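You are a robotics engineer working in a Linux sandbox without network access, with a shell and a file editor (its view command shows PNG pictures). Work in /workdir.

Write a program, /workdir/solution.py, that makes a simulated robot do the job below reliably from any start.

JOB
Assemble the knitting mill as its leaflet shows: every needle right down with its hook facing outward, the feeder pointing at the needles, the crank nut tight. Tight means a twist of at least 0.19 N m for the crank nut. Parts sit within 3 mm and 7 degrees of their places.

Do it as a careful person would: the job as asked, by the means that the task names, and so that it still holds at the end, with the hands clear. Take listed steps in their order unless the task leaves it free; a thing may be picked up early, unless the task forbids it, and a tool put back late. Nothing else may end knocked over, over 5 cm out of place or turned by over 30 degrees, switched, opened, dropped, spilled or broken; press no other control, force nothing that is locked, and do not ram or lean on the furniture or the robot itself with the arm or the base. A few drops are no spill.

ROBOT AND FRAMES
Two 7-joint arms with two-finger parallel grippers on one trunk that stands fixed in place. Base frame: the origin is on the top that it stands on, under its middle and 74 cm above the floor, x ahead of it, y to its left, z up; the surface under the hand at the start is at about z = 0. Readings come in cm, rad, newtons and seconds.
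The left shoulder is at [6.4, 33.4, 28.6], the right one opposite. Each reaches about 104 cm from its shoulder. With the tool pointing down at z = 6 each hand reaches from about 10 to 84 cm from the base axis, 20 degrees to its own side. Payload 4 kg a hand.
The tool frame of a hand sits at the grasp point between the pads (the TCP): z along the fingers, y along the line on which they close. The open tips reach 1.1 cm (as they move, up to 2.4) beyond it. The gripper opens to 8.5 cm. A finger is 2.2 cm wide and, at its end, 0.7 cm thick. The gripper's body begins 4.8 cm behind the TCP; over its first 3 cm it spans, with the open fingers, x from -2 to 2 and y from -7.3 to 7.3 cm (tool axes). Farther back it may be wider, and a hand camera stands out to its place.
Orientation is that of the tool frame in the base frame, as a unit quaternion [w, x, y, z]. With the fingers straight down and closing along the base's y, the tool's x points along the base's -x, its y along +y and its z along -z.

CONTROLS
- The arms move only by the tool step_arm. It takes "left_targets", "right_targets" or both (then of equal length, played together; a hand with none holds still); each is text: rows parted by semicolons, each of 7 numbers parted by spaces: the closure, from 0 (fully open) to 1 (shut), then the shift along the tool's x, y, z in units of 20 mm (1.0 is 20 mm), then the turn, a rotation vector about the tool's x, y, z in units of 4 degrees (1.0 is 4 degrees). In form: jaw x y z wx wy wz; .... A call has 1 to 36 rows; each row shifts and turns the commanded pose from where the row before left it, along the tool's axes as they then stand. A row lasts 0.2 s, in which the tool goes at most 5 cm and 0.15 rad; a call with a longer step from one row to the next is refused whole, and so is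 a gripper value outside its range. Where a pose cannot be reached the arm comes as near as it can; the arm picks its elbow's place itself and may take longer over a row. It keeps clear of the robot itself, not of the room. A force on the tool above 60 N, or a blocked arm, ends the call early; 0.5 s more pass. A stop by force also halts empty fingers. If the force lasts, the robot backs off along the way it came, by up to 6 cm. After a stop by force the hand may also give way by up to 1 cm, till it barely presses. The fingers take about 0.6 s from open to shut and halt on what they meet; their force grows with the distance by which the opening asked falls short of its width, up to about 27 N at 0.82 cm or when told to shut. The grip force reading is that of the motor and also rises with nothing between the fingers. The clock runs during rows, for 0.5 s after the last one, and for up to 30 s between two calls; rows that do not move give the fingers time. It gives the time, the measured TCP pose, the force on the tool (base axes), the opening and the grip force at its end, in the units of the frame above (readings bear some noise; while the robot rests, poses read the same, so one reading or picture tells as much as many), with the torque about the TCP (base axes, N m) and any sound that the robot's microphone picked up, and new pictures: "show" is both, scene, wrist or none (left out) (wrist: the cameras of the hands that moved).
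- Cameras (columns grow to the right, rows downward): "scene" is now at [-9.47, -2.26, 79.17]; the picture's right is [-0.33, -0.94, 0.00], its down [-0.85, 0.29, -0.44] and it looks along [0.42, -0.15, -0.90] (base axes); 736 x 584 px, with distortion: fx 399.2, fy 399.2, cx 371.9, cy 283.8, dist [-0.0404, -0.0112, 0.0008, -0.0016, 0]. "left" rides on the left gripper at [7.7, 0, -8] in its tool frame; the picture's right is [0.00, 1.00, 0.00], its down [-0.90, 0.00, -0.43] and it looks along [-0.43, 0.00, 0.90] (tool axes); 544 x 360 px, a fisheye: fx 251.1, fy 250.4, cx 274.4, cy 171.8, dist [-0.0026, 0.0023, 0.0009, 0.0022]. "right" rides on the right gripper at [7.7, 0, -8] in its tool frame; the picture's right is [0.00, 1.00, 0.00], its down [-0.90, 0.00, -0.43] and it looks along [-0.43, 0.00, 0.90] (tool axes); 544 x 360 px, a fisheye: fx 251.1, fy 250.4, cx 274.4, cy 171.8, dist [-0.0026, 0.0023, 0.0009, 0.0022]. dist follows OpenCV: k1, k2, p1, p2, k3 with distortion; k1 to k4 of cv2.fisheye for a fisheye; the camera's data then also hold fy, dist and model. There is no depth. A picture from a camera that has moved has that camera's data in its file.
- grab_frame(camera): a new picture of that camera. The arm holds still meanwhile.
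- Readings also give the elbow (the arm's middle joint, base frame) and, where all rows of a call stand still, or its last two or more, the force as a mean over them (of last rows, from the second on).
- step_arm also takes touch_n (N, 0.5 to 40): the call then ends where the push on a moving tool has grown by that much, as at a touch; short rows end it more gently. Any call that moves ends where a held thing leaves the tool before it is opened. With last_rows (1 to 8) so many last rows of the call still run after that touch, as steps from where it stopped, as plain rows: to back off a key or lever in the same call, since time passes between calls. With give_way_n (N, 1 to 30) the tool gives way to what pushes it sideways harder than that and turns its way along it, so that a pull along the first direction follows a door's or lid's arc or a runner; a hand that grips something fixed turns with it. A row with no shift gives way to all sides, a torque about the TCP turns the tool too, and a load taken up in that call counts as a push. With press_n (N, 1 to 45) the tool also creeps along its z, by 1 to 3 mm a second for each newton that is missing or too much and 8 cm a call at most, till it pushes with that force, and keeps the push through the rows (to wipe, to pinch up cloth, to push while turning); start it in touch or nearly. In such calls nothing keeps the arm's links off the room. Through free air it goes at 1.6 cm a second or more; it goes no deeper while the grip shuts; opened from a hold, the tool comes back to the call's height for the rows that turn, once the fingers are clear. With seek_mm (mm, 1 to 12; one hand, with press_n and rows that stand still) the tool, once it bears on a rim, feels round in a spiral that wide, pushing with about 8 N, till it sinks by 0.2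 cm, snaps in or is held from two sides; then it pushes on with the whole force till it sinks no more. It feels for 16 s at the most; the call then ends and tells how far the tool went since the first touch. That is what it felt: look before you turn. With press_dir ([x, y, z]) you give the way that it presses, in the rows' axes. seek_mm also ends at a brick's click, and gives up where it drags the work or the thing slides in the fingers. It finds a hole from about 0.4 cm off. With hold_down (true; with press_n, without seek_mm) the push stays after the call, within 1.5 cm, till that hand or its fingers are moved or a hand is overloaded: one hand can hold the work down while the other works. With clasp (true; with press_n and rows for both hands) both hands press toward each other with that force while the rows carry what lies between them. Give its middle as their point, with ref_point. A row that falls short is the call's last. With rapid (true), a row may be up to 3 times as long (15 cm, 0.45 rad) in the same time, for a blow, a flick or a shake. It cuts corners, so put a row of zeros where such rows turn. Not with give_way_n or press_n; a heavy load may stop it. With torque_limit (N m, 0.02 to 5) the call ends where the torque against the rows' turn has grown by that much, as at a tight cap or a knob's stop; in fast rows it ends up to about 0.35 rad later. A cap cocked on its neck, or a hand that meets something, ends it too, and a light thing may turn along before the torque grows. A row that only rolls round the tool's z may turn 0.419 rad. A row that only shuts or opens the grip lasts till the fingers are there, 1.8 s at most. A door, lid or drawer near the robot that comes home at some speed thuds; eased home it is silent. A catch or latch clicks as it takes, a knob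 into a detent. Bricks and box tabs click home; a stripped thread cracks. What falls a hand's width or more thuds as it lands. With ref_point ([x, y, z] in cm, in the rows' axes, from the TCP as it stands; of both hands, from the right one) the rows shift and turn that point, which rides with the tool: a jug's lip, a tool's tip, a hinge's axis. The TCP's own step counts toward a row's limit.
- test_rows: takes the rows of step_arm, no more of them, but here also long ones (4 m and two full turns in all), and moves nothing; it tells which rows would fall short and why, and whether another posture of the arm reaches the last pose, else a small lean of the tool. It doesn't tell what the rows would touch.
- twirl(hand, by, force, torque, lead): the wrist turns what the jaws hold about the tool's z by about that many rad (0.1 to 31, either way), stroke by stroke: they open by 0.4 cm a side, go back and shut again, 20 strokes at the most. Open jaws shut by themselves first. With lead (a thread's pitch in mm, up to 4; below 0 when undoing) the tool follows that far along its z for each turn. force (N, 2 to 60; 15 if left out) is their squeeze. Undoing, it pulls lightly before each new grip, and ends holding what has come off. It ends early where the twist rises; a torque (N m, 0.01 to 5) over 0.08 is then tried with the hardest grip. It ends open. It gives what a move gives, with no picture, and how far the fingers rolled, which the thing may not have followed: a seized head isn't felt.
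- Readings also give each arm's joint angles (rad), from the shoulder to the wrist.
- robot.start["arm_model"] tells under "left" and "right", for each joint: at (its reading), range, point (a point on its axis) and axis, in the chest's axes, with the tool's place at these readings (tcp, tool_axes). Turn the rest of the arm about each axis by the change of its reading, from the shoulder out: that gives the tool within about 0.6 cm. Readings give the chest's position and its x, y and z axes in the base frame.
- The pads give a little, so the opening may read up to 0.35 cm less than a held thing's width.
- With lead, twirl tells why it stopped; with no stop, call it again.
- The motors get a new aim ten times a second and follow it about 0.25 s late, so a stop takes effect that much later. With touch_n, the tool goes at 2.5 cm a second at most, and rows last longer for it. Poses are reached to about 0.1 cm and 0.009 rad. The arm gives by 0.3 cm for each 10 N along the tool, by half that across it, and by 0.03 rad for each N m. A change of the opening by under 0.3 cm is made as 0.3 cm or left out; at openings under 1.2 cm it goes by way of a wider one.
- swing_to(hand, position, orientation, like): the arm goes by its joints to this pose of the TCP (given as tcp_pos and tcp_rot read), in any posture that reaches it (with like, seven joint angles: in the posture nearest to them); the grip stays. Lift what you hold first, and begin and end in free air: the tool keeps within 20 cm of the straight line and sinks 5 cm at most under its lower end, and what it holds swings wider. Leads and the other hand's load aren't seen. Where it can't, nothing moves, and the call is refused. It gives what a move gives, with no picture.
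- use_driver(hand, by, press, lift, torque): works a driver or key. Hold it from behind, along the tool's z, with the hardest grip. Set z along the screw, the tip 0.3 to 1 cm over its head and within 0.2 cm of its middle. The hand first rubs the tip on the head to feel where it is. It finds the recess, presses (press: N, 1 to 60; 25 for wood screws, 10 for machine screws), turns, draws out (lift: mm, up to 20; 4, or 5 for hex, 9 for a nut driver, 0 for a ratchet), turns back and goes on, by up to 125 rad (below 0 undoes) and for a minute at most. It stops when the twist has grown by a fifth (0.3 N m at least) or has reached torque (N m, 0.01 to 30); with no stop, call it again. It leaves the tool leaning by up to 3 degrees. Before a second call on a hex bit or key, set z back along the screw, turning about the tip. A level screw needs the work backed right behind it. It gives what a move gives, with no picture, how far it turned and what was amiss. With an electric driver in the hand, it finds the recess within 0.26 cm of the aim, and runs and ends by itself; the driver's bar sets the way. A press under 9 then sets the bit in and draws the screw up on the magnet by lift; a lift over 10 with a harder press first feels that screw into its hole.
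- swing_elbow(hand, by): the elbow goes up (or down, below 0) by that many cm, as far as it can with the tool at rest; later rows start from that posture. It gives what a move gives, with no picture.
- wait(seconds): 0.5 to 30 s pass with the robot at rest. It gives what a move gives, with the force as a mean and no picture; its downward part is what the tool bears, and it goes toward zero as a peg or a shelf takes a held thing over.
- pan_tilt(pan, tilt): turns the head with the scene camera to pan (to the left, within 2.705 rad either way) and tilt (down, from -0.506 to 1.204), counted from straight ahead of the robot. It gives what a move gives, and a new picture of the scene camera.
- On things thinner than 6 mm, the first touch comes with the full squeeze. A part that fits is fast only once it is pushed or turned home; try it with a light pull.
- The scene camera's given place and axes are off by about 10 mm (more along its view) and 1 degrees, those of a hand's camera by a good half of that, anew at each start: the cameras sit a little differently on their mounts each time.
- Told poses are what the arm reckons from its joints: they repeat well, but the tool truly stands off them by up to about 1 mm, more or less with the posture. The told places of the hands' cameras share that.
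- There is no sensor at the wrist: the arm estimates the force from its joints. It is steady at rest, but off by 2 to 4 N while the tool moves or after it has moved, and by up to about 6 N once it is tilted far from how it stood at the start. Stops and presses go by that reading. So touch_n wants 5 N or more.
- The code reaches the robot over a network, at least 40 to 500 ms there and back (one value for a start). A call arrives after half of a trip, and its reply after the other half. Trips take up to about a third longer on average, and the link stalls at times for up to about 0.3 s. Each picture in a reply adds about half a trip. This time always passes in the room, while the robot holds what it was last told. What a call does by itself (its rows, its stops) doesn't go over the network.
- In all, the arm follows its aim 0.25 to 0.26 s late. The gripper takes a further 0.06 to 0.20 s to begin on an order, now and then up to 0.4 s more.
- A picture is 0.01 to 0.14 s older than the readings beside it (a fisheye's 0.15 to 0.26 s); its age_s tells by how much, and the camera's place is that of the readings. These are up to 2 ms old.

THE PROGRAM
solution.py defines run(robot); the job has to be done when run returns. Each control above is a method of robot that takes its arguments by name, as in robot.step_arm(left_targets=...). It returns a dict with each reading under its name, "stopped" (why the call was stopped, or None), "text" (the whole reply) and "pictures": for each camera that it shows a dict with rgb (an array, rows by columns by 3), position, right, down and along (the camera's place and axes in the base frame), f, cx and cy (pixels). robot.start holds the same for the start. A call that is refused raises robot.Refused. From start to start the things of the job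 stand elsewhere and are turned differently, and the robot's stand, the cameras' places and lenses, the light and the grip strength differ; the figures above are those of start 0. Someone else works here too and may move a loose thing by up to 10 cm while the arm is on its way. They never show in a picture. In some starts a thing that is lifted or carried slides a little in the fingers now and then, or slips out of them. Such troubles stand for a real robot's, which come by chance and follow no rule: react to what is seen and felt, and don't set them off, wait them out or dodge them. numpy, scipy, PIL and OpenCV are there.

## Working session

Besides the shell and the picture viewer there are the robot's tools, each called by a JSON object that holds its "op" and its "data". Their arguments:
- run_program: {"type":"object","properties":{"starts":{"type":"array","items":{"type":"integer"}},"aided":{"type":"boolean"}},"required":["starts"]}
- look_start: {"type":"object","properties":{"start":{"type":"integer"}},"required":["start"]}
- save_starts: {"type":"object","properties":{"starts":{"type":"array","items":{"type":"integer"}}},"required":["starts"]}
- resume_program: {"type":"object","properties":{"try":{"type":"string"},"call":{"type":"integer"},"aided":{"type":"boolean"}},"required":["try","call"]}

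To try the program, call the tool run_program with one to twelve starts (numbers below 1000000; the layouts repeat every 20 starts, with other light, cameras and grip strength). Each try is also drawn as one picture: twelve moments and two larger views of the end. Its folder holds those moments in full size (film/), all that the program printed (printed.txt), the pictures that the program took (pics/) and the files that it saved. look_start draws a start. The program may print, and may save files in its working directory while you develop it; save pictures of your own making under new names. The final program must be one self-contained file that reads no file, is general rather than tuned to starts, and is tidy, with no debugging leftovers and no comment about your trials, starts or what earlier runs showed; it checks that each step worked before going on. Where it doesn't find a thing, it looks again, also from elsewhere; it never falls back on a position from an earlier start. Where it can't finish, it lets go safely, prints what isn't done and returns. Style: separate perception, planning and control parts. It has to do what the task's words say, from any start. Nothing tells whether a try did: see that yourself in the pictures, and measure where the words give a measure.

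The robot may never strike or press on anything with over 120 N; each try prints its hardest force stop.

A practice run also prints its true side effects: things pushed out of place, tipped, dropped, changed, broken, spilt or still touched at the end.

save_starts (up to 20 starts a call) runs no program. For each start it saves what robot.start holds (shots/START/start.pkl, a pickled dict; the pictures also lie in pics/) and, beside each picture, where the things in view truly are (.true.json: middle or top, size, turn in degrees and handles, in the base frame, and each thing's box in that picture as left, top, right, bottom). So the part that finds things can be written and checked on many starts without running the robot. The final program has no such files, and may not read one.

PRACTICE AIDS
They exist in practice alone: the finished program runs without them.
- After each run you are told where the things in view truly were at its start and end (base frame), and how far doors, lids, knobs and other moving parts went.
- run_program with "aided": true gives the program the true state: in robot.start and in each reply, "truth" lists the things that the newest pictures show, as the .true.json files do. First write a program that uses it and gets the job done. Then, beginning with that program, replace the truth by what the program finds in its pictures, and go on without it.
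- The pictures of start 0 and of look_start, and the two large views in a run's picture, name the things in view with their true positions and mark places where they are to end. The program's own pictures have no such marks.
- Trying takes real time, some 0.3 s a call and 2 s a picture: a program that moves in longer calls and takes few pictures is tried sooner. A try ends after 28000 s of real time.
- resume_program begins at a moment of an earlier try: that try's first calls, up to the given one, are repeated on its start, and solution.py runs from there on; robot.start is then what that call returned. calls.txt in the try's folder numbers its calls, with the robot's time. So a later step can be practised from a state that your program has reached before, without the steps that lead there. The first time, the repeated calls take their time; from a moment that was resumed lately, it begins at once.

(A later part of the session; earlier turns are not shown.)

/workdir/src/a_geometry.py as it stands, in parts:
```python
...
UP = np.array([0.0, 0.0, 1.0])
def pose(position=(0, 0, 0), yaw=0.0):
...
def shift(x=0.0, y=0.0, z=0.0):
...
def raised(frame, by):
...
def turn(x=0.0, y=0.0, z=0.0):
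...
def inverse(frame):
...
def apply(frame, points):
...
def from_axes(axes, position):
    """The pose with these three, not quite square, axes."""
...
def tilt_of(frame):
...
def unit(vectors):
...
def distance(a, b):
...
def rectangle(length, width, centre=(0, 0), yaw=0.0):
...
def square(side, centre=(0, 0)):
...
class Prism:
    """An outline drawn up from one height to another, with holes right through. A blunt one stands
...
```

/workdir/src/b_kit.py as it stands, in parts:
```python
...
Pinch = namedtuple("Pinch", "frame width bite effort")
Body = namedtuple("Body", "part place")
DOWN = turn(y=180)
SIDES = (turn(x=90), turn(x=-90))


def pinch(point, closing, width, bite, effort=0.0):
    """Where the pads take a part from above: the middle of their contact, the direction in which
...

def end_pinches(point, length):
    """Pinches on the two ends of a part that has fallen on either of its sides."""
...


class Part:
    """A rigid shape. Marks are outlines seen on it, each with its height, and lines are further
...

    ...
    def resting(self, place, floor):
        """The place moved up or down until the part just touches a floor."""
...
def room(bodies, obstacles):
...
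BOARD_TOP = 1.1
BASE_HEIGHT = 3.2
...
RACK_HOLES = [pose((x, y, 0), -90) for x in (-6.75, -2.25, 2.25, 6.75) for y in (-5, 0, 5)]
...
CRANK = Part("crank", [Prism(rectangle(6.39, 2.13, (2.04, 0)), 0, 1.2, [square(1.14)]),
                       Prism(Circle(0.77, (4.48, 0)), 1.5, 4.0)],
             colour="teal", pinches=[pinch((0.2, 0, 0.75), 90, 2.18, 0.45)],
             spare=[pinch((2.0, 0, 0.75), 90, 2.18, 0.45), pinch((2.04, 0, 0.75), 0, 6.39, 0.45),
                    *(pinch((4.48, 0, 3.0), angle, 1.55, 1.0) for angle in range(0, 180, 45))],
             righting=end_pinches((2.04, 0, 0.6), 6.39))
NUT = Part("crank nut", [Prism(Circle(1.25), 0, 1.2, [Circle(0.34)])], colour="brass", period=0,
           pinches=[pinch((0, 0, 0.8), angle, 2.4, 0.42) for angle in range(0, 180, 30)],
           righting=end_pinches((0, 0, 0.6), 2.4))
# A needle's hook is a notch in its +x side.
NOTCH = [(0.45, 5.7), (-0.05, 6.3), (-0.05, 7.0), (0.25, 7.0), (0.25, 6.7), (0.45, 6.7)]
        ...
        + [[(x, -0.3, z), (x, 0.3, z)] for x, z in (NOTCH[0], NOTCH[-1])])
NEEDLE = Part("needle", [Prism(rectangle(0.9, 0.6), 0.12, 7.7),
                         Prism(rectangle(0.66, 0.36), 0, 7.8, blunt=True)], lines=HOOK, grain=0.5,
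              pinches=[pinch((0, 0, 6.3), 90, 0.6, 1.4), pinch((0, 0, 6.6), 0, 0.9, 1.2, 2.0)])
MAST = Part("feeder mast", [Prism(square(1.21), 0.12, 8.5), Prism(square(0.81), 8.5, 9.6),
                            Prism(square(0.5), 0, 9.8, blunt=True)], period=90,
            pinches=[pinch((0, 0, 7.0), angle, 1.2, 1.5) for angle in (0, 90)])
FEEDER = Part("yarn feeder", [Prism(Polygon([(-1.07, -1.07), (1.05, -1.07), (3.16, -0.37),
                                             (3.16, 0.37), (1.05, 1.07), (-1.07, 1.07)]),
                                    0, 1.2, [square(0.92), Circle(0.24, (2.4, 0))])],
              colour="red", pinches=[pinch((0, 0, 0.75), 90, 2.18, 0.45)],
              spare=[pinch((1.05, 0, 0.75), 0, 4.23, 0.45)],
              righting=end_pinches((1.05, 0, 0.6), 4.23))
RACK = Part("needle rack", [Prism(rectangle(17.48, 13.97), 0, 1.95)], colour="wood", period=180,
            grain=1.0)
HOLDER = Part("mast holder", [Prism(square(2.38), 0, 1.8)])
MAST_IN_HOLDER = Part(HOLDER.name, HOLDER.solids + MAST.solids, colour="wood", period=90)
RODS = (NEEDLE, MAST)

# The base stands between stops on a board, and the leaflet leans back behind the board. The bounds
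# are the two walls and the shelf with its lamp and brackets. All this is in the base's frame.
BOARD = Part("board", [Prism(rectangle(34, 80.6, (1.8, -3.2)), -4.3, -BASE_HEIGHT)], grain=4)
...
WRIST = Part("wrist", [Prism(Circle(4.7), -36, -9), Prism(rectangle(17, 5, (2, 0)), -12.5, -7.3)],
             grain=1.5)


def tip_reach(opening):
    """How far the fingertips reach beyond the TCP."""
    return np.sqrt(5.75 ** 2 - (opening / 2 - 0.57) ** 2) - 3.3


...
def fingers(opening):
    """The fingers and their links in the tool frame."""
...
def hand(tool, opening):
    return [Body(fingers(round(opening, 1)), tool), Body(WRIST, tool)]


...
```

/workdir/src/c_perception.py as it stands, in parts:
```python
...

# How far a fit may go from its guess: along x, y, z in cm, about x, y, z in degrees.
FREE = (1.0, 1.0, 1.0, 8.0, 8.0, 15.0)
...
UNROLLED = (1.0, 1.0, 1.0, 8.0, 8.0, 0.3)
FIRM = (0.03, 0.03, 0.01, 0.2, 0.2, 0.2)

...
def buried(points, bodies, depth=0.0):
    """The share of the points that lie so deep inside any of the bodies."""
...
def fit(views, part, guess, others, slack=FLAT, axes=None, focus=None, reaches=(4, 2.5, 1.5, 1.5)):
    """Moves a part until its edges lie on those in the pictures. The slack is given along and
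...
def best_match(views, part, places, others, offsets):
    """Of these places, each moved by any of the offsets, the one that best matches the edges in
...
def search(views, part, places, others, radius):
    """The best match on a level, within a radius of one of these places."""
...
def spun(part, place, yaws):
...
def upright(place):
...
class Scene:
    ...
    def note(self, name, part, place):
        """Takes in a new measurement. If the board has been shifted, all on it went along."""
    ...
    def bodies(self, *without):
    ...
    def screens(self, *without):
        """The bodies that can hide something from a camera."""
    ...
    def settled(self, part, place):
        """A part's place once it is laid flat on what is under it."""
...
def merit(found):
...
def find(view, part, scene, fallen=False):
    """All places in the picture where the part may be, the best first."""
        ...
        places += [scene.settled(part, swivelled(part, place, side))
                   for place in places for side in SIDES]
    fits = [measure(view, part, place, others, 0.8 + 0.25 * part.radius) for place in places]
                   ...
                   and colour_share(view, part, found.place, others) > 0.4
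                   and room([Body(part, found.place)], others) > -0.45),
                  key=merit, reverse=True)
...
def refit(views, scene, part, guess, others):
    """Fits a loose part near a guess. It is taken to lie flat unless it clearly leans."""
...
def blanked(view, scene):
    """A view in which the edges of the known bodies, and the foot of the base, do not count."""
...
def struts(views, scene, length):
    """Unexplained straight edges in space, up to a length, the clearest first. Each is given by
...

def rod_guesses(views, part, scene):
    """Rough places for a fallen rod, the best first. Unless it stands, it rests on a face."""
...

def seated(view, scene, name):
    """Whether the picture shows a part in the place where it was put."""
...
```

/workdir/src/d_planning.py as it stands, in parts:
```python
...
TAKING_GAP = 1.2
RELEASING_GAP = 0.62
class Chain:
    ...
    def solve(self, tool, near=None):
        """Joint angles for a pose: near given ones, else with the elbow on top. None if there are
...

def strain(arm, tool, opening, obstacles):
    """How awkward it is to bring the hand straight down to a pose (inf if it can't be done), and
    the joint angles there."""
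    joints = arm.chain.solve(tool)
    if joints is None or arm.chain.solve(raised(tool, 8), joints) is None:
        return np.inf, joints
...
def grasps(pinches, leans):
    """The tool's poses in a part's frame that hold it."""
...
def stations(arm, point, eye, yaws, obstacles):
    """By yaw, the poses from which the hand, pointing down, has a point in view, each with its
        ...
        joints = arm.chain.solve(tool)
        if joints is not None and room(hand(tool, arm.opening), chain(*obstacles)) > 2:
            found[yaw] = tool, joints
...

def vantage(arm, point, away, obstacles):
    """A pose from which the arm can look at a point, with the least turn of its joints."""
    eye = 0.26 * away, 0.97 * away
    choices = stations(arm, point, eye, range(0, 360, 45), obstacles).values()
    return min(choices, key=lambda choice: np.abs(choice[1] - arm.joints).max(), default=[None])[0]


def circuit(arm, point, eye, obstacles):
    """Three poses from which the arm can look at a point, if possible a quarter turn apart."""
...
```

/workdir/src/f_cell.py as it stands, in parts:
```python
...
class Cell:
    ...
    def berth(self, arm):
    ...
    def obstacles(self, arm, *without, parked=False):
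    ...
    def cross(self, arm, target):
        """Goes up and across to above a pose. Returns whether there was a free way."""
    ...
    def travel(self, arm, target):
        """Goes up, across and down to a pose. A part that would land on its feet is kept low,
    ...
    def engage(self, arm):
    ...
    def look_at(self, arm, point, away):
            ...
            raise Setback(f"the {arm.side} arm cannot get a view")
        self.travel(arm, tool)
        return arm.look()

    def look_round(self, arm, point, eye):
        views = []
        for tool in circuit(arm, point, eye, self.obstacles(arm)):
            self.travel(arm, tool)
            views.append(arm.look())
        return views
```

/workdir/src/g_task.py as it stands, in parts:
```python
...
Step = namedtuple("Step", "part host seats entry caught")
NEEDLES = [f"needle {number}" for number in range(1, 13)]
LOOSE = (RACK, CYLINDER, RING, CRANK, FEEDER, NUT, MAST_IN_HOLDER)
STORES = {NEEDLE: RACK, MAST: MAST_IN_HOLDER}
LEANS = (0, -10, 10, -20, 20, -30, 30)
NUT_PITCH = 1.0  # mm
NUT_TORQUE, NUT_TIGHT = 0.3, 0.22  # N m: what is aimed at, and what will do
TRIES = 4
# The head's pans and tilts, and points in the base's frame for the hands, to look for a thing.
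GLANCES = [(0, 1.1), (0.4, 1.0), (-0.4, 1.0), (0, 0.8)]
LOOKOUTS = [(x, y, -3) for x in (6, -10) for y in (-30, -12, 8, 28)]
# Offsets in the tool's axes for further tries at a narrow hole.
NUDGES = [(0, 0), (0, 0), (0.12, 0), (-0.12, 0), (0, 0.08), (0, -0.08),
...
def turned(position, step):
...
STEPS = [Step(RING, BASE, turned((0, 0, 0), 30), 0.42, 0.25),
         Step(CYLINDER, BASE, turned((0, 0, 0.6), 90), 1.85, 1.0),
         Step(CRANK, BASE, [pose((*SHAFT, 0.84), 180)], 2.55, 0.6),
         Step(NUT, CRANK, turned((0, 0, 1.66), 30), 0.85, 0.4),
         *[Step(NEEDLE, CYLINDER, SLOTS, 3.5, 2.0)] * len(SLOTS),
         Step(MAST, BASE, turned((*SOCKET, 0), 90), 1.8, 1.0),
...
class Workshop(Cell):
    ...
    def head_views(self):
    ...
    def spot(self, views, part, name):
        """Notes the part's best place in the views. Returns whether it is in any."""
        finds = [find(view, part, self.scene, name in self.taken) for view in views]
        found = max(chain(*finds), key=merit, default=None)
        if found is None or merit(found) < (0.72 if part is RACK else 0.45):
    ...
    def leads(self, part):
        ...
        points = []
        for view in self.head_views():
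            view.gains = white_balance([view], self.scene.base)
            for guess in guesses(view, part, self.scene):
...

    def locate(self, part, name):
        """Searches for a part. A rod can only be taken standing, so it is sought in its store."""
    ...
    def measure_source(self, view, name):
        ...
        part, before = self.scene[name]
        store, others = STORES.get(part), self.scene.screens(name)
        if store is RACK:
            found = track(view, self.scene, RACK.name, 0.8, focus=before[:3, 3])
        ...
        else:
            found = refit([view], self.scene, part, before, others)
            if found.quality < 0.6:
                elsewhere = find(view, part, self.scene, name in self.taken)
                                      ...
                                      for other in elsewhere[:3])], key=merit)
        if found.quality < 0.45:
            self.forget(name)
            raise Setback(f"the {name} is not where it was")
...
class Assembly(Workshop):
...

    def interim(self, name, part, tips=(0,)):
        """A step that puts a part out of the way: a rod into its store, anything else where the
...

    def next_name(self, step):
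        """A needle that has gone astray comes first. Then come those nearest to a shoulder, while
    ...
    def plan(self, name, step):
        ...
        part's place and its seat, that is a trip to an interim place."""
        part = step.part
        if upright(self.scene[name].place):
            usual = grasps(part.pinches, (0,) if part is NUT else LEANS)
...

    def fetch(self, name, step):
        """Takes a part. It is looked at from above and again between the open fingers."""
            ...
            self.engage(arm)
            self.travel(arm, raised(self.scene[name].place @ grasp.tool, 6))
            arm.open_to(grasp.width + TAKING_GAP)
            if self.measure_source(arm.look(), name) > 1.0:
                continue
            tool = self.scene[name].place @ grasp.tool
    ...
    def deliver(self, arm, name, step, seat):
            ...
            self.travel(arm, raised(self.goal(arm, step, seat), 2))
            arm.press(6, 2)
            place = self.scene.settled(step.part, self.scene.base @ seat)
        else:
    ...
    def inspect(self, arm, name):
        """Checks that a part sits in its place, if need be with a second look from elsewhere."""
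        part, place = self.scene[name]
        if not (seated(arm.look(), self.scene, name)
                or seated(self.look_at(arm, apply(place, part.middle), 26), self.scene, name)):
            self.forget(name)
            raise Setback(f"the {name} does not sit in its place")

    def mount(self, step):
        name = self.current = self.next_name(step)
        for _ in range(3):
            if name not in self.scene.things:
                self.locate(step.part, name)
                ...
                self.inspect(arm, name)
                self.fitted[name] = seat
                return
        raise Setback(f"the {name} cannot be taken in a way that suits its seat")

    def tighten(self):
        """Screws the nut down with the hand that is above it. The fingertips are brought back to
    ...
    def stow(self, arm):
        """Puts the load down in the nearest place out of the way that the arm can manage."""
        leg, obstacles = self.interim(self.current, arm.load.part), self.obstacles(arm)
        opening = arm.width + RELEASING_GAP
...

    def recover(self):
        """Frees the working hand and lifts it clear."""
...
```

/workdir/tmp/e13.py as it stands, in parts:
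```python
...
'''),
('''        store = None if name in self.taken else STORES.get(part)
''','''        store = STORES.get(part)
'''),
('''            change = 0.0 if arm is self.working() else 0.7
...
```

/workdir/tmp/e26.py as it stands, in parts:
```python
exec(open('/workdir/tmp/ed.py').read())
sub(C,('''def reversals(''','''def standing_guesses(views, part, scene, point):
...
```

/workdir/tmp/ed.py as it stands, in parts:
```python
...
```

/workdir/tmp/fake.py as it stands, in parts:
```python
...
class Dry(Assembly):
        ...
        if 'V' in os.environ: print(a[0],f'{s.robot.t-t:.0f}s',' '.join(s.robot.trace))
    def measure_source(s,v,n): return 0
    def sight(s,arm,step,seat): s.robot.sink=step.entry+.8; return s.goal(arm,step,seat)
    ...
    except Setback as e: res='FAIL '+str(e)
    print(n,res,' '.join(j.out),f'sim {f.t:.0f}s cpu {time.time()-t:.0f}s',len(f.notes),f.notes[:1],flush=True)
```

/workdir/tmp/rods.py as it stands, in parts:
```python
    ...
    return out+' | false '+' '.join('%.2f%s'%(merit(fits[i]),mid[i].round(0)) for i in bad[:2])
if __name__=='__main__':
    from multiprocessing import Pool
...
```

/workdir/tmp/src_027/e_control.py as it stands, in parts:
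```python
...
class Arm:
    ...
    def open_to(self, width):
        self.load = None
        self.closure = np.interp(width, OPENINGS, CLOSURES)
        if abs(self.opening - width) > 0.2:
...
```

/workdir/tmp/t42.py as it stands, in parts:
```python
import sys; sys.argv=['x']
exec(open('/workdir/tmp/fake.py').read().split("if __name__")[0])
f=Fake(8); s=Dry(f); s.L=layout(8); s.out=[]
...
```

```bash
cd /workdir && cp -r src tmp/src_031 && cat > tmp/e27.py <<'E'
exec(open('/workdir/tmp/ed.py').read())
# ---- kit
between(B,'def end_pinches(','class Part:','''def side_pinches(points, closing, width, bite, rolls=(90, -90)):
    """Pinches on a part that has fallen on one of its sides. They close across its z, or, with a
    closing of 90, along it."""
    return [Pinch(pose(point) @ turn(z=roll) @ turn(y=90) @ turn(z=closing) @ DOWN, width, bite, 0)
            for point, roll in product(points, rolls)]


def rod_pinches(levels, thickness, width):
    """Pinches across a lying rod, with the fingertips just clear of what it lies on."""
    points = [(0, 0, z) for z in levels]
    return (side_pinches(points, 0, width, thickness / 2 - 0.1)
            + side_pinches(points, 0, thickness, width / 2 - 0.1, (0, 180)))


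''')
sub(B,('righting=end_pinches((2.04, 0, 0.6), 6.39))','righting=side_pinches([(2.04, 0, 0.6)], 0, 6.39, 0.7))'),
('''for angle in range(0, 180, 45))],
''','''for angle in range(0, 180, 45)),
                    *side_pinches([(0.5, 0, 0.6), (2.0, 0, 0.6)], 90, 1.2, 0.5)],
'''),
('righting=end_pinches((0, 0, 0.6), 2.4))','''spare=side_pinches([(0, 0, 0.6)], 90, 1.2, 0.5),
           righting=side_pinches([(0, 0, 0.6)], 0, 2.4, 0.7))'''),
('''spare=[pinch((1.05, 0, 0.75), 0, 4.23, 0.45)],''','''spare=[pinch((1.05, 0, 0.75), 0, 4.23, 0.45),
                     *side_pinches([(0.5, 0, 0.6)], 90, 1.2, 0.5)],'''),
('righting=end_pinches((1.05, 0, 0.6), 4.23))','righting=side_pinches([(1.05, 0, 0.6)], 0, 4.23, 0.7))'),
('''    """How far the fingertips reach beyond the TCP."""
''','''    """How far the fingertips reach beyond the TCP."""
'''),
('''    return [Body(fingers(round(opening, 1)), tool)''','''    return [Body(fingers(round(min(opening, WIDE_OPEN), 1)), tool)'''),
('''def tip_reach(''','''WIDE_OPEN = 8.5


def tip_reach('''),(''']),
             grain=1.5)


WIDE''',''']),
             grain=1.5)
WIDE''') if 0 else ('''             grain=1.5)


WIDE_OPEN''','''             grain=1.5)
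WIDE_OPEN'''))
between(B,"# A needle's hook is a notch",'FEEDER = Part(','''NEEDLE = Part("needle", [Prism(rectangle(0.9, 0.6), 0.12, 7.7),
                         Prism(rectangle(0.66, 0.36), 0, 7.8, blunt=True)], grain=0.5,
              pinches=[pinch((0, 0, 6.3), 90, 0.6, 1.4), pinch((0, 0, 6.6), 0, 0.9, 1.2, 2.0)],
              spare=[*rod_pinches((1.3, 2.6, 5.2, 6.4), 0.6, 0.9),
                     *side_pinches([(x, 0, 3.9) for x in (0, -0.7, 0.7)], 90, 7.8, 0.2),
                     *side_pinches([(0, y, 3.9) for y in (0, -0.7, 0.7)], 90, 7.8, 0.35, (0, 180))],
              righting=rod_pinches((3.7,), 0.6, 0.9))
# A needle's hook is a notch in its +x side.
NOTCH = [(0.45, 5.7), (-0.05, 6.3), (-0.05, 7.0), (0.25, 7.0), (0.25, 6.7), (0.45, 6.7)]
HOOK = Part("hook", [Prism(rectangle(0.4, 0.6, (-0.25, 0)), 0, 7.5, blunt=True),
                     Prism(rectangle(0.9, 0.6), 0, 5.7, blunt=True),
                     Prism(rectangle(0.9, 0.6), 7.0, 7.6, blunt=True)],
            lines=[[(x, y, z) for x, z in ends] for ends in zip(NOTCH, NOTCH[1:])
                   for y in (-0.3, 0.3)] + [[(x, -0.3, z), (x, 0.3, z)] for x, z in NOTCH])
MAST = Part("feeder mast", [Prism(square(1.21), 0.12, 8.5), Prism(square(0.81), 8.5, 9.6),
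                            Prism(square(0.5), 0, 9.8, blunt=True)], period=90,
            pinches=[pinch((0, 0, 7.0), angle, 1.2, 1.5) for angle in (0, 90)],
            spare=rod_pinches((1.5, 3.0, 6.0, 7.5), 1.2, 1.2),
            righting=rod_pinches((4.9,), 1.2, 1.2))
''')
# ---- perception
between(C,'def rod_guesses(','def seated(','''def rolls(place):
    """The turns about its length that are worth trying for a rod. Unless it stands on end, it
    rests on a face."""
    step = 30 if abs(place[2, 2]) > 0.95 else 90
    return [place @ turn(z=roll) for roll in range(0, 180, step)]


def lying_matches(views, part, scene):
    """Rough places for a rod along the clearest struts, each with its score."""
    length, tried = 2 * part.middle[2], []
    for middle, along, span in struts(views, scene, length):
        if len(tried) < 30 and not any(
                np.abs(apply(inverse(axes), middle) / (0.8, 0.8, 3)).max() < 1
                and abs(along @ axes[:3, 2]) > 0.97 for axes in tried):
            across = unit(np.cross(along, UP))
            axes = from_axes([across, np.cross(along, across), along], middle)
            slide, ticks = abs(length - span) / 2 + 0.4, np.linspace(-0.6, 0.6, 7)
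            offsets = np.array(list(product(ticks, ticks, np.arange(-slide, slide, 0.3))))
            tried.append(axes)
            yield best_match(views, part, rolls(axes @ pose(-part.middle)), scene.screens(),
                             offsets @ axes[:3, :3].T)


def standing_matches(views, part, scene, point):
    """The same for a rod that has dropped straight down near a point and stayed upright."""
    for x, y, z in product((-3, 0, 3), (-3, 0, 3), FOOTINGS):
        place = pose((point[0] + x, point[1] + y, BOARD_TOP + z))
        if room([Body(part, place)], scene.bodies()) < 1.5:
            yield search(views, part, spun(part, place, range(0, 180, 45)), scene.screens(), 2.1)


def judged(views, scene, part, found):
    """A rod's fit with its quality judged anew. The rod has to rest on something, and its edges
    have to stop where it ends."""
    here, *beyond = (best_match(views, part, [found.place @ shift(z=z)], scene.screens(),
                                np.zeros((1, 3)))[1] for z in part.middle[2] * np.array([0, 2, -2]))
    possible = (found.count > 60 and buried(apply(found.place, part.bulk), scene.bodies()) < 0.5
                and room([Body(part, found.place)], scene.bodies()) < 0.5)
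    return found._replace(quality=possible * (here - max(beyond) / 2))


def find_strays(views, part, scene, point):
    """Places near a point where a part that has been dropped may be, the best first."""
    if part in RODS:
        views, fits = [blanked(view, scene) for view in views], []
        for matches in (lying_matches(views, part, scene),
                        standing_matches(views, part, scene, point)):
            fits += [judged(views, scene, part, refit(views, scene, part, guess, scene.screens()))
                     for guess, _ in sorted(matches, key=lambda match: -match[1])[:7]]
    else:
        fits = [refit(views, scene, part, found.place, scene.screens())
                for view in views for found in find(view, part, scene, fallen=True)[:3]]
    places = []
    for found in sorted(fits, key=merit, reverse=True):
        middle = apply(found.place, part.middle)
        if merit(found) > 0.24 and all(np.linalg.norm(middle - apply(place, part.middle)) > 2
                                       for place in places):
            places.append(found.place)
    return places


def confirm(views, scene, part, guess):
    """The place of a stray part from close pictures, or None if it is not there. A needle's hook
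    or the mast's peg tells which way round a rod is."""
    others = scene.screens()
    if part not in RODS:
        found = refit(views, scene, part, guess, others)
        return found.place if merit(found) > 0.45 else None
    found = max((refit(views, scene, part, way, others) for way in rolls(guess)), key=merit)
    if merit(judged([blanked(view, scene) for view in views], scene, part, found)) < 0.25:
        return None
    ways = [found.place @ pose(part.middle) @ way @ pose(-part.middle)
            for way in (turn(), turn(x=180), turn(y=180), turn(z=180))]
    telling, slide = (HOOK, 0.2) if part is NEEDLE else (MAST, 1.5)
    offsets = np.outer(np.arange(-slide, slide + 0.01, 0.1), found.place[:3, 2])
    return refit(views, scene, part, best_match(views, telling, ways, others, offsets)[0],
                 others).place


''')
sub(C,('''                   and room([Body(part, found.place)], others) > -0.45),''','''                   and buried(apply(found.place, part.bulk), others) < 0.5
                   and room([Body(part, found.place)], others) > -0.45),'''),
('FIRM = (','SNUG = (0.1, 0.1, 0.03, 0.3, 0.3, 1.0)\nFIRM = ('),
('''# How far a fit may go''','''# How high above the board a rod may stand: on it, on the rack, on the base or in the cylinder.
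FOOTINGS = (0, 1.95, BASE_HEIGHT, BASE_HEIGHT + 2.7)

# How far a fit may go'''))
sub(B,('''DOWN = turn(y=180)
''','''DOWN = turn(y=180)
'''))
# ---- planning
sub(D,('''    joints = arm.chain.solve(tool)
    if joints is None or arm.chain.solve(raised''','''    joints = arm.chain.solve(tool) if tilt_of(tool) > 125 else None
    if joints is None or arm.chain.solve(raised'''),
('room(hand(tool, arm.opening), chain(*obstacles)) > 2','room(hand(tool, WIDE_OPEN), chain(*obstacles)) > 2'))
between(D,'def vantage(','def circuit(','''def vantage(arm, point, away, obstacles):
    """A pose from which the arm can look at a point, with the least turn of its joints."""
    eye = 0.26 * away, 0.97 * away
    choices = stations(arm, point, eye, range(0, 360, 45), obstacles).values()
    return min(choices, key=lambda choice: np.abs(choice[1] - arm.joints).max(), default=[None])[0]


''')
# ---- cell
sub(F,('''            self.travel(arm, tool)
            views.append(arm.look())
        return views
''','''            self.travel(arm, tool)
            arm.open_to(WIDE_OPEN)
            views.append(arm.look())
        return views

    def views_of(self, point, eyes):
        """Three pictures of a point by the nearer hand, from the first of these distances that a
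        hand can keep; none if there is no room."""
        arms = sorted(self.arms, key=lambda arm: np.linalg.norm(arm.aim[:3, 3] - point))
        for eye, arm in product(eyes, arms):
            if circuit(arm, point, eye, self.obstacles(arm, parked=True)):
                self.engage(arm)
                return self.look_round(arm, point, eye)
        return []
'''))
# ---- task
sub(G,('''LEANS = (0, -10, 10, -20, 20, -30, 30)
''','''LEANS = (0, -10, 10, -20, 20, -30, 30)
STEEP_LEANS = (0, -15, 15, -25, 25, -35, 35, -45, 45, -60, 60)
# A part that is let go so far from upright sinks onto its feet.
TIPS = {CRANK: (30, -30), NUT: (40, -40), FEEDER: (40, -40)}
'''),
('''# Offsets in the tool's axes''','''# How far to the side of a point and above it the camera is held: to search, and to look closely.
FAR_EYES, NEAR_EYES = [(11, 25), (5, 28)], [(10, 15), (10, 19), (11, 23), (5, 26)]
# Offsets in the tool's axes'''),
('finds = [find(view, part, self.scene, name in self.taken) for view in views]\n        found = max(chain(*finds), key=merit, default=None)','found = max(chain(*(find(view, part, self.scene) for view in views)), key=merit,\n                    default=None)'),
('for view in self.head_views():\n            view.gains','for view in self.head_views() if part.colour else ():\n            view.gains'))
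between(G,'    def locate(self','    def measure_source(','''    def examine(self, part, name, guess):
        """Looks closely at where a stray part seems to be. Returns whether it is there."""
        self.scene.note(name, part, guess)
        try:
            views = self.views_of(apply(guess, part.middle), NEAR_EYES)
        finally:
            self.forget(name)
        place = confirm(views, self.scene, part, guess) if views else guess
        if place is not None:
            self.scene.note(name, part, place)
        return place is not None

    def locate(self, part, name):
        """Searches for a part. A rod that was not yet taken is sought by its store."""
        stray = name in self.taken
        part = part if stray else STORES.get(part, part)
        for point in self.leads(part):
            views = self.views_of(point, FAR_EYES)
            if stray and views:
                if any(self.examine(part, name, guess)
                       for guess in find_strays(views, part, self.scene, point)[:3]):
                    return
            elif self.spot(views, part, name):
                return
        raise Setback(f"the {part.name} is nowhere to be seen")

''')
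sub(G,('''        store, others = STORES.get(part), self.scene.screens(name)
''','''        store = None if name in self.taken else STORES.get(part)
        others = self.scene.screens(name)
'''),
('''        else:
            found = refit([view]''','''        elif part in RODS:
            found = fit([view], part, before, others, SNUG)
        else:
            found = refit([view]'''),
('if found.quality < 0.45:\n            self.forget(name)','if found.quality < (0.25 if part in RODS and not store else 0.45):\n            self.forget(name)'))
between(G,'    def interim(self','    def next_name(','''    def clearing(self, name, part, stances):
        """A step that puts a part, in one of these stances, where the board is clear."""
        others = self.scene.screens(name)
        seats = [part.resting(shift(x, y) @ stance @ pose(-part.middle), -BASE_HEIGHT)
                 for x, y, stance in product(range(-8, 13, 5), range(-37, 32, 6), stances)]
        rooms = [room([Body(part, self.scene.base @ seat)], others) for seat in seats]
        clear = [seat for seat, free in zip(seats, rooms) if free > 0.9 * max(rooms)]
        return Step(part, BOARD, clear, 0, 0.5)

    def interims(self, name, part, place):
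        """Steps that put a part out of the way, the most useful first, each with the grasps for
        it. An upright rod goes into its store. A fallen part is stood up, or else laid where that
        is easy: in the clear, with its top toward the robot."""
        if upright(place):
            if part is NEEDLE:
                leg = Step(part, RACK, [RACK_HOLES[NEEDLES.index(name)]], 1.95, 1.0)
            elif part is MAST:
                leg = Step(part, HOLDER, turned((0, 0, 0), 90), 1.8, 1.0)
            else:
                leg = self.clearing(name, part, turned((0, 0, 0), 90))
            yield leg, grasps([*part.pinches, *part.spare], LEANS)
        if part.righting and (part in RODS or not upright(place)):
            standing = [stance @ turn(x=tip) for stance in turned((0, 0, 0), 90)
                        for tip in TIPS.get(part, [0])]
            yield self.clearing(name, part, standing), grasps(part.righting, STEEP_LEANS)
            lying = [turn(y=-90) @ roll for roll in turned((0, 0, 0), 90)]
            yield (self.clearing(name, part, lying),
                   grasps([*part.righting, *part.spare], STEEP_LEANS))

''')
between(G,'''        part = step.part
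        if upright(self''','    def fetch(','''        part, place = self.scene[name]
        direct = step, grasps(part.pinches, (0,) if part is NUT else LEANS)
        for leg, choices in chain([direct], self.interims(name, part, place)):
            plan = self.plan_leg(name, leg, choices)
            if plan:
                return plan
        self.forget(name)
        raise Setback(f"neither hand can take the {name}")

''')
sub(G,('''            self.travel(arm, raised(self.scene[name].place @ grasp.tool, 6))
            arm.open_to(grasp.width + TAKING_GAP)
''','''            arm.open_to(grasp.width + TAKING_GAP)
            self.travel(arm, raised(self.scene[name].place @ grasp.tool, 6))
'''),
('''            arm.press(6, 2)
''','''            arm.feel(self.goal(arm, step, seat))
'''),
('''        for _ in range(3):
            if name not in self.scene.things:''','''        for _ in range(6):
            if name not in self.scene.things:'''),
('''                self.fitted[name] = seat
                return
''','''                self.fitted[name] = seat
                return
            if leg.host is BOARD and step.part in RODS:
                self.examine(step.part, name, self.scene[name].place)
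'''))
between(G,'''        leg, obstacles = self.interim(self.current''','    def recover(','''        obstacles, opening = self.obstacles(arm), arm.width + RELEASING_GAP
        for leg, _ in self.interims(self.current, arm.load.part, arm.aim @ arm.load.place):
            goals = [self.goal(arm, leg, seat) for seat in leg.seats]
            costs = [strain(arm, goal, opening, obstacles)[0] + distance(arm.aim, goal) / 15
                     for goal in goals]
            if min(costs) < np.inf:
                return self.deliver(arm, self.current, leg, leg.seats[np.argmin(costs)])
        raise Setback(f"there is no place for the {self.current}")

''')
sub(E,('''        self.load = None
        self.closure = np.interp(width''','''        self.load, width = None, min(width, WIDE_OPEN)
        self.closure = np.interp(width'''))
sub(B,('''SIDES = (turn(x=90), turn(x=-90))
''',''))
sub(C,('for place in places for side in SIDES]','for place in places for side in (turn(x=90), turn(x=-90))]'))
E
python tmp/e27.py && awk 'length>100{print FILENAME": "FNR}' src/*.py; python build.py && cat tmp/fake.py | head -60; cat tmp/x_drop.py; cat tmp/x_mess.py
```

```text
src/c_perception.py: 378
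src/c_perception.py: 392
src/c_perception.py: 440
src/g_task.py: 179
2196 lines
exec(open('/workdir/tmp/dev.py').read())
import os
def layout(s):
    f=f'/workdir/tmp/layout{s}.pkl'
    if os.path.exists(f): return pickle.load(open(f,'rb'))
    T=truth(s); v=load_view(f'shots/{s}/pics/000_scene.png'); sc=Scene(); sc.base=find(v,BASE,sc)[0].place
    base=pose(T['disc']); fix=base@inverse(sc.base); L={'base':base}
    for p in (RING,CYLINDER,CRANK,NUT,FEEDER):
        r=find(v,p,sc)
        if p.name in T: c=T[p.name]['centre']; yaw=yaw_of(r[0].place) if r else 0; x=pose(c[:2]+[1.1],yaw)@shift(*(-p.middle*[1,1,0]))
        else: x=fix@r[0].place; x=pose([*x[:2,3],1.1],yaw_of(x))
        L[p.name]=x
    L[RACK.name]=base@shift(-3.8,-28.5,-3.2); L[HOLDER.name]=base@shift(13.9,3,-3.2)
    pickle.dump(L,open(f,'wb')); return L
class Fake:
    class Refused(Exception): pass
    def __init__(s,n):
        s.start=pickle.load(open(f'/workdir/shots/{n}/start.pkl','rb')); s.r=dict(s.start); s.t=0; s.notes=[]
        ch=from_axes(s.start['chest axes'],s.start['chest position']); s.ch={h:Chain(s.start['arm_model'][h],ch) for h in ('left','right')}
        s.q={h:np.array(s.start[h+'_joint angles']) for h in s.ch}; s.cmd={h:s.ch[h].forward(s.q[h])[0] for h in s.ch}
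    trace=[]
    def reply(s,h):
        s.trace.append('(%.0f %.0f %.1f)'%tuple(s.cmd[h][:3,3]))
        s.r=dict(s.r); s.r[h+'_tcp_pos']=s.cmd[h][:3,3]; s.r[h+'_tcp_rot']=np.roll(Rotation.from_matrix(s.cmd[h][:3,:3]).as_quat(),1); s.r[h+'_joint angles']=s.q[h]; s.r['stopped']=None; s.r[h+'_force']=[0,0,10]; s.t+=.8; return s.r
    def step_arm(s,**k):
        h='left' if 'left_targets' in k else 'right'
        if 'press_n' in k: s.cmd[h]=raised(s.cmd[h],-s.sink); s.t+=3
        for row in k[h+'_targets'].split(';'):
            v=np.array(row.split(),float); s.cmd[h]=s.cmd[h]@twist(np.r_[v[1:4]*2,v[4:]*4]); s.t+=max(.2,np.linalg.norm(v[1:4])*2/2.5 if 'touch_n' in k else 0)
            q=s.ch[h].solve(s.cmd[h],s.q[h])
            if q is None: s.notes.append(f'rows at limit {h} {show(s.cmd[h])} {s.q[h]}')
            else: s.q[h]=q
        s.r[h+'_opening']=float(np.interp(v[0],CLOSURES[::-1],OPENINGS[::-1])) if v[0]<1 else s.width
        return s.reply(h)
    def swing_to(s,hand,position,orientation,like):
        s.t+=max(2,np.abs(np.array(like)-s.q[hand]).max()/.3); s.q[hand]=np.array(like); s.cmd[hand]=pose(position); s.cmd[hand][:3,:3]=Rotation.from_quat(np.roll(orientation,-1)).as_matrix(); return s.reply(hand)
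    def swing_elbow(s,hand,by):
        c=s.ch[hand]; q=s.q[hand]; z0=c.forward(q)[1][3,2]
        for _ in range(300):
            f,p,a=c.forward(q); n=np.linalg.svd(np.c_[np.cross(a,f[:3,3]-p),30*a].T)[2][-1]
            q=c.solve(s.cmd[hand],max((q+.02*n,q-.02*n),key=lambda x:c.forward(x)[1][3,2]))
            if q is None: break
            s.q[hand]=q
            if c.forward(q)[1][3,2]>z0+by: break
        return s.reply(hand)
class Dry(Assembly):
    def find_base(s): return s.L['base']
    def calibrate(s,arm):
        c=circuit(arm,apply(s.scene.base,BASE.middle),24,s.obstacles(arm)); assert len(c)==3
        for t in c: s.travel(arm,t)
        return []
    def spot(s,view,p,name):
        s.register(name,p,s.L[p.name]); return True
    def deliver(s,arm,*a):
        s.robot.sink=2; s.robot.trace=[]; t=s.robot.t; super().deliver(arm,*a)
        if 'V' in os.environ: print(a[0],f'{s.robot.t-t:.0f}s',' '.join(s.robot.trace))
    def measure_source(s,v,n): return 0
    def sight(s,arm,step,seat): s.robot.sink=step.entry+.8; return s.goal(arm,step,seat)
    def tighten(s): s.robot.t+=150
    def inspect(s,*a): pass

STEPS[:] = STEPS[:2] + STEPS[4:6] + STEPS[-2:]
_ins = Assembly.insert
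_N = [0]
def _i(s, arm, step, seat):
    _N[0] += 1
    if _N[0] == 1: arm.move(raised(arm.aim, 0.6))
    if _N[0] == 3: s.travel(arm, pose((0, -8, 0)) @ raised(s.goal(arm, step, seat), 6))
    if _N[0] in (1, 3):
        arm.open_to(1.3); arm.shut(); raise Setback('injected drop')
    return _ins(s, arm, step, seat)
Assembly.insert = _i

STEPS[:] = STEPS[:5] + STEPS[-2:]
_bd = Assembly.build
def _mess(s):
    for part, pt, w in ((CRANK, (2.04, 0, .75), 6.39), (NUT, (0, 0, .75), 2.4), (FEEDER, (1.05, 0, .75), 4.23)):
        name = s.current = part.name
        for rnd in range(2):
            gs = grasps([pinch(pt, 0, w, 0.68)], (-30, 30, -35, 35, -40, 40))
            s.plan = lambda n, st: (s.plan_leg(n, s.interim(n, part, (78, -78)), gs) or s.plan_leg(n, s.interim(n, part), grasps([*part.pinches, *part.spare], LEANS)))
            try:
                arm, leg, seat = s.fetch(name, None); _log(f'MESS {name} {_show(s.scene.base @ seat)}'); s.deliver(arm, name, leg, seat); arm.look()
            except Setback: s.recover()
            finally: del s.plan
            if name not in s.scene.things or not upright(s.scene[name].place): break
    for part in (CRANK, NUT, FEEDER): s.forget(part.name)
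    _bd(s)
Assembly.build = _mess
```

```bash
cd /workdir && sed -n 60,100p tmp/fake.py && cat > tmp/t57.py <<'E'
import sys; args=sys.argv[1:]; sys.argv=sys.argv[:1]
src=open('/workdir/tmp/fake.py').read(); exec(src[:src.index('class Dry')])
def job_for(n,done):
    j=Assembly(Fake(n)); L=layout(n); j.scene.base=L['base']
    for p in LOOSE: j.register(p.name,p,L[p.name])
    for a in j.arms:
        a.aim=j.berth(a); a.reading=dict(a.reading); a.reading[a.side+'_joint angles']=a.chain.solve(a.aim)
    for st in STEPS[:done]:
        name=j.next_name(st); seat=j.free_seats(st)[0]; j.scene.note(name,st.part,j.scene[st.host.name].place@seat); j.fitted[name]=seat; j.taken.add(name)
    return j
def trial(seed):
    rng=np.random.default_rng(seed); n=seed%20; kind=args[0]
    done={'needle':int(rng.integers(4,16)),'mast':16,'nut':3,'crank':2,'feeder':17}[kind]
    j=job_for(n,done); st=STEPS[done]; name=j.next_name(st); part=st.part; j.taken.add(name); j.forget(name)
    box={'needle':((-13,-36),(13,-2)),'mast':((-8,0),(16,18)),'feeder':((-8,-8),(16,18))}.get(kind,((-10,-32),(16,-4)))
    while True:
        xy=rng.uniform(*box); roll=rng.choice([90,-90,90,-90,0,180] if part in RODS else [90,-90])
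        p=j.scene.settled(part,j.scene.base@pose((*xy,0),rng.uniform(0,360))@turn(y=90)@turn(z=roll)@pose(-part.middle))
        if room([Body(part,p)],j.scene.bodies())>-0.02: break
    j.scene.note(name,part,p); out=f'{seed} L{n} ({xy[0]:.0f},{xy[1]:.0f},{p[2,3]:.0f}) room{room([Body(part,p)],[b for b in j.scene.screens(name) if b.part is not RACK or p[2,3]<2.5]):.1f}:'; t=time.time()
    for _ in range(5):
        try: arm,g,leg,seat=j.plan(name,st)
        except Setback: out+=' FAIL'; break
        tool=j.scene[name].place@g.tool
        to=j.scene[leg.host.name].place@seat
        out+=f" {arm.side[0]}:w{g.width}/{180-tilt_of(tool):.0f}>{'seat' if leg is st else leg.host.name[:5]}{tilt_of(to):.0f}"
        if leg is st: break
        j.scene.note(name,part,j.scene.settled(part,to) if leg.host is BOARD else to)
    return out+f' {time.time()-t:.0f}s'
if __name__=='__main__':
    from multiprocessing import Pool
    with Pool(2) as p: print('\n'.join(p.map(trial,range(int(args[1]),int(args[2])),1)))
E
cd tmp; export OMP_NUM_THREADS=1 OPENBLAS_NUM_THREADS=1; timeout 550 python t57.py needle 0 30
```

```text
    def inspect(s,*a): pass
    def plumb(s,*a): pass
    def plan(s,name,step):
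        r=super().plan(name,step); s.robot.width=r[1].width
        s.out.append(f'{r[0].side[0]}{180-tilt_of(s.scene[name].place@r[1].tool):.0f}'+('e' if r[1].width==.9 else '')+('' if r[2] is step else '*')); return r
Arm.look=lambda s: None
if __name__=='__main__':
  for n in map(int,sys.argv[1:]):
    f=Fake(n); j=Dry(f); j.L=layout(n); j.out=[]; t=time.time()
    try: j.build(); j.retire(); res='ok'
    except Setback as e: res='FAIL '+str(e)
    print(n,res,' '.join(j.out),f'sim {f.t:.0f}s cpu {time.time()-t:.0f}s',len(f.notes),f.notes[:1],flush=True)
0 L0 (-6,-35,3) room4.0: r:w0.9/0>board90 l:w0.9/0>board90 l:w0.9/0>board90 l:w0.9/0>board90 l:w0.9/0>board90 17s
1 L1 (12,-31,1) room2.4: r:w7.8/0>board90 l:w0.9/15>board90 l:w0.9/15>board90 l:w0.9/15>board90 l:w0.9/15>board90 24s
2 L2 (-6,-14,5) room-0.0: l:w0.9/35>board0 l:w0.6/0>seat0 2s
3 L3 (-7,-9,5) room-0.0: l:w0.9/35>board0 l:w0.6/0>seat0 2s
4 L4 (4,-31,4) room1.3: r:w7.8/0>board90 l:w0.6/15>board90 l:w0.6/15>board90 l:w0.6/15>board90 l:w0.6/15>board90 24s
5 L5 (-12,-23,3) room4.0: l:w0.9/0>board90 l:w0.9/0>board90 l:w0.9/0>board90 l:w0.9/0>board90 l:w0.9/0>board90 13s
6 L6 (-4,-23,3) room0.3: l:w7.8/0>board90 r:w0.9/35>board0 r:w0.6/0>seat0 4s
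7 L7 (10,-10,1) room0.9: r:w0.9/0>board90 l:w0.9/0>board90 l:w0.9/0>board90 l:w0.9/0>board90 l:w0.9/0>board90 21s
8 L8 (13,-25,1) room4.0: r:w0.9/35>board0 r:w0.6/0>seat0 2s
9 L9 (-6,-15,5) room0.0: r:w0.6/35>board0 l:w0.6/0>seat0 2s
10 L10 (0,-31,3) room2.2: r:w0.9/35>board0 r:w0.6/0>seat0 2s
11 L11 (-0,-16,5) room-0.0: r:w7.8/0>board90 l:w0.9/0>board90 l:w0.9/0>board90 l:w0.9/0>board90 l:w0.9/0>board90 18s
12 L12 (12,-30,1) room3.8: r:w0.9/45>board0 r:w0.6/0>seat0 4s
13 L13 (9,-8,2) room1.1: l:w7.8/0>board90 r:w0.6/35>board0 r:w0.6/0>seat0 5s
14 L14 (-4,-12,7) room0.0: l:w0.6/0>board90 r:w0.6/35>board0 l:w0.6/0>seat0 6s
15 L15 (2,-31,4) room4.0: l:w0.6/35>board0 l:w0.6/0>seat0 2s
16 L16 (-12,-9,2) room2.0: l:w0.6/0>board90 l:w0.6/0>board90 l:w0.6/0>board90 l:w0.6/0>board90 l:w0.6/0>board90 16s
17 L17 (-9,-17,2) room0.2: l:w0.6/15>board90 r:w0.6/35>board0 r:w0.6/0>seat0 5s
18 L18 (12,-17,1) room1.1: l:w7.8/0>board90 r:w0.9/35>board0 r:w0.6/0>seat0 6s
19 L19 (11,-27,1) room1.9: r:w7.8/0>board90 r:w0.9/35>board0 l:w0.6/0>seat0 8s
20 L0 (-1,-32,3) room1.1: r:w0.9/0>board90 l:w0.9/0>board90 l:w0.9/0>board90 l:w0.9/0>board90 l:w0.9/0>board90 20s
21 L1 (12,-13,1) room1.6: l:w0.9/35>board0 l:w0.6/20>seat0 2s
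22 L2 (-8,-33,3) room4.0: l:w0.9/0>board90 r:w0.9/35>board0 r:w0.6/0>seat0 9s
23 L3 (4,-32,4) room0.1: r:w0.6/45>board0 r:w0.6/0>seat0 3s
24 L4 (6,-8,5) room0.0: l:w0.6/35>board0 l:w0.9/10>seat0 2s
25 L5 (-10,-28,4) room3.3: l:w0.6/35>board0 l:w0.6/0>seat0 1s
26 L6 (-7,-34,3) room4.0: l:w0.9/0>board90 l:w0.9/0>board90 l:w0.9/0>board90 l:w0.9/0>board90 l:w0.9/0>board90 13s
27 L7 (11,-9,2) room1.1: r:w0.6/0>board90 l:w0.6/0>board90 l:w0.6/0>board90 l:w0.6/0>board90 l:w0.6/0>board90 19s
28 L8 (-12,-25,3) room4.0: l:w0.9/35>board0 l:w0.6/10>seat0 2s
29 L9 (-10,-35,3) room4.0: r:w0.9/15>board90 l:w0.9/0>board90 l:w0.9/0>board90 l:w0.9/0>board90 l:w0.9/0>board90 17s
```

```bash
cd /workdir && cat > tmp/e28.py <<'E'
exec(open('/workdir/tmp/ed.py').read())
between(G,'''        if part.righting and (part in RODS''','    def next_name(','''        if part.righting and (part in RODS or not upright(place)):
            stances = [turn(x=tip) for tip in TIPS.get(part, [0])]
            righting = [grasp for grasp in grasps(part.righting, STEEP_LEANS)
                        if any(steep(stance @ grasp.tool) for stance in stances)]
            yield self.clearing(name, part, stances), righting
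            sides = [turn(y=90) @ roll for roll in turned((0, 0, 0), 90)]
            leg = self.clearing(name, part, [max(sides, key=lambda side: side[2] @ place[2])])
            seats = [seat for seat in leg.seats if self.handy(name, seat, righting)]
            yield leg._replace(seats=seats), grasps([*part.righting, *part.spare], STEEP_LEANS)

    def handy(self, name, seat, choices):
        """Whether a hand could take a part from a seat on the board with one of these grasps."""
        return any(strain(arm, self.scene.base @ seat @ grasp.tool, grasp.width + TAKING_GAP,
                          self.obstacles(arm, name, parked=True))[0] < 4
                   for arm, grasp in product(self.arms, choices)
                   if steep(seat @ grasp.tool))

''')
sub(G,('''        seats = [part.resting(shift(x, y) @ stance @ pose(-part.middle), -BASE_HEIGHT)
                 for x, y, stance in product(range(-8, 13, 5), range(-37, 32, 6), stances)]
''','''        seats = [part.resting(spot @ stance @ pose(-part.middle), -BASE_HEIGHT)
                 for x, y, stance in product(range(-8, 13, 5), range(-37, 32, 6), stances)
                 for spot in turned((x, y, 0), 90)]
'''),('self.clearing(name, part, turned((0, 0, 0), 90))','self.clearing(name, part, [pose()])'),
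('''is easy: in the clear, with its top toward the robot.''','''can be done.'''),
('if min(costs) < np.inf:','if min(costs, default=np.inf) < np.inf:'),
('STEEP_LEANS = (0, -15, 15, -25, 25, -35, 35, -45, 45, -60, 60)','STEEP_LEANS = (0, -15, 15, -25, 25, -35, 35, -45, 45)'))
sub(D,('joints = arm.chain.solve(tool) if tilt_of(tool) > 125 else None','joints = arm.chain.solve(tool) if steep(tool) else None'),
('def strain(','''def steep(tool):
    """Whether the fingers point downward enough to be worth a thought."""
    return tilt_of(tool) > 132


def strain('''))
E
python tmp/e28.py; cd tmp; export OMP_NUM_THREADS=1 OPENBLAS_NUM_THREADS=1; timeout 550 python t57.py needle 0 40
```

```text
0 L0 (-6,-35,3) room4.0: r:w0.9/0>board90 r:w0.9/45>board0 r:w0.6/0>seat0 5s
1 L1 (12,-31,1) room2.4: r:w7.8/0>board90 r:w0.9/45>board0 r:w0.6/0>seat0 8s
2 L2 (-6,-14,5) room-0.0: l:w0.9/45>board0 l:w0.9/10>seat0 2s
3 L3 (-7,-9,5) room-0.0: l:w0.9/45>board0 l:w0.9/10>seat0 2s
4 L4 (4,-31,4) room1.3: r:w0.6/0>board90 r:w0.6/45>board0 r:w0.6/0>seat0 6s
5 L5 (-12,-23,3) room4.0: l:w7.8/0>board90 l:w0.9/45>board0 l:w0.6/20>seat0 5s
6 L6 (-4,-23,3) room0.3: l:w7.8/0>board90 l:w0.9/45>board0 l:w0.6/10>seat0 4s
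7 L7 (10,-10,1) room0.9: r:w0.9/0>board90 r:w0.9/45>board0 r:w0.6/0>seat0 8s
8 L8 (13,-25,1) room4.0: r:w0.9/45>board0 r:w0.6/0>seat0 1s
9 L9 (-6,-15,5) room0.0: r:w7.8/15>board90 l:w0.6/45>board0 r:w0.6/0>seat0 8s
10 L10 (0,-31,3) room2.2: r:w0.9/0>board90 r:w0.9/45>board0 r:w0.6/0>seat0 4s
11 L11 (-0,-16,5) room-0.0: r:w7.8/0>board90 l:w0.9/45>board0 l:w0.6/0>seat0 7s
12 L12 (12,-30,1) room3.8: r:w0.9/45>board0 r:w0.6/0>seat0 2s
13 L13 (9,-8,2) room1.1: l:w7.8/0>board90 l:w0.6/45>board0 l:w0.6/30>seat0 6s
14 L14 (-4,-12,7) room0.0: l:w0.6/0>board90 l:w0.6/45>board0 l:w0.6/0>seat0 5s
15 L15 (2,-31,4) room4.0: l:w0.6/45>board0 l:w0.6/10>seat0 1s
16 L16 (-12,-9,2) room2.0: l:w0.6/0>board90 l:w0.6/45>board0 l:w0.6/0>seat0 4s
17 L17 (-9,-17,2) room0.2: l:w0.6/15>board90 l:w0.6/45>board0 l:w0.6/20>seat0 5s
18 L18 (12,-17,1) room1.1: r:w7.8/0>board90 r:w0.9/45>board0 r:w0.6/0>seat0 6s
19 L19 (11,-27,1) room1.9: r:w7.8/0>board90 r:w0.9/45>board0 r:w0.6/0>seat0 11s
20 L0 (-1,-32,3) room1.1: r:w0.9/0>board90 r:w0.9/45>board0 r:w0.6/0>seat0 8s
21 L1 (12,-13,1) room1.6: l:w0.9/0>board90 l:w0.9/45>board0 l:w0.9/20>seat0 5s
22 L2 (-8,-33,3) room4.0: r:w0.9/15>board90 r:w0.9/45>board0 r:w0.6/0>seat0 5s
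23 L3 (4,-32,4) room0.1: r:w0.6/45>board0 r:w0.6/0>seat0 2s
24 L4 (6,-8,5) room0.0: l:w0.6/0>board90 l:w0.6/45>board0 l:w0.6/30>seat0 4s
25 L5 (-10,-28,4) room3.3: l:w0.6/0>board90 l:w0.6/45>board0 l:w0.9/10>seat0 5s
26 L6 (-7,-34,3) room4.0: l:w0.9/0>board90 l:w0.9/45>board0 l:w0.6/0>seat0 5s
27 L7 (11,-9,2) room1.1: r:w0.6/0>board90 r:w0.6/45>board0 r:w0.6/0>seat0 8s
28 L8 (-12,-25,3) room4.0: l:w0.9/0>board90 l:w0.9/45>board0 l:w0.9/10>seat0 5s
29 L9 (-10,-35,3) room4.0: r:w0.9/15>board90 r:w0.9/45>board0 r:w0.6/0>seat0 5s
30 L10 (7,-15,5) room-0.0: l:w0.9/0>board90 l:w0.9/45>board0 l:w0.6/0>seat0 5s
31 L11 (5,-35,3) room0.9: r:w0.9/0>board90 r:w0.9/45>board0 r:w0.6/0>seat0 5s
32 L12 (1,-16,5) room-0.0: r:w0.9/0>board90 r:w0.9/45>board0 r:w0.6/0>seat0 5s
33 L13 (-12,-32,4) room4.0: l:w0.6/45>board0 l:w0.6/10>seat0 1s
34 L14 (10,-28,1) room1.6: r:w0.9/0>board90 r:w0.9/45>board0 r:w0.6/0>seat0 7s
35 L15 (-12,-35,3) room1.4: l:w0.9/0>board90 l:w0.9/45>board0 l:w0.6/20>seat0 5s
36 L16 (5,-19,2) room0.2: r:w0.6/35>board90 r:w0.6/45>board0 r:w0.6/0>seat0 6s
37 L17 (4,-34,4) room0.5: r:w7.8/0>board90 r:w0.6/45>board0 r:w0.6/0>seat0 6s
38 L18 (-7,-12,5) room-0.0: l:w0.9/0>board90 l:w0.9/45>board0 l:w0.9/20>seat0 4s
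39 L19 (1,-31,3) room4.0: l:w0.9/45>board0 l:w0.6/10>seat0 1s
```

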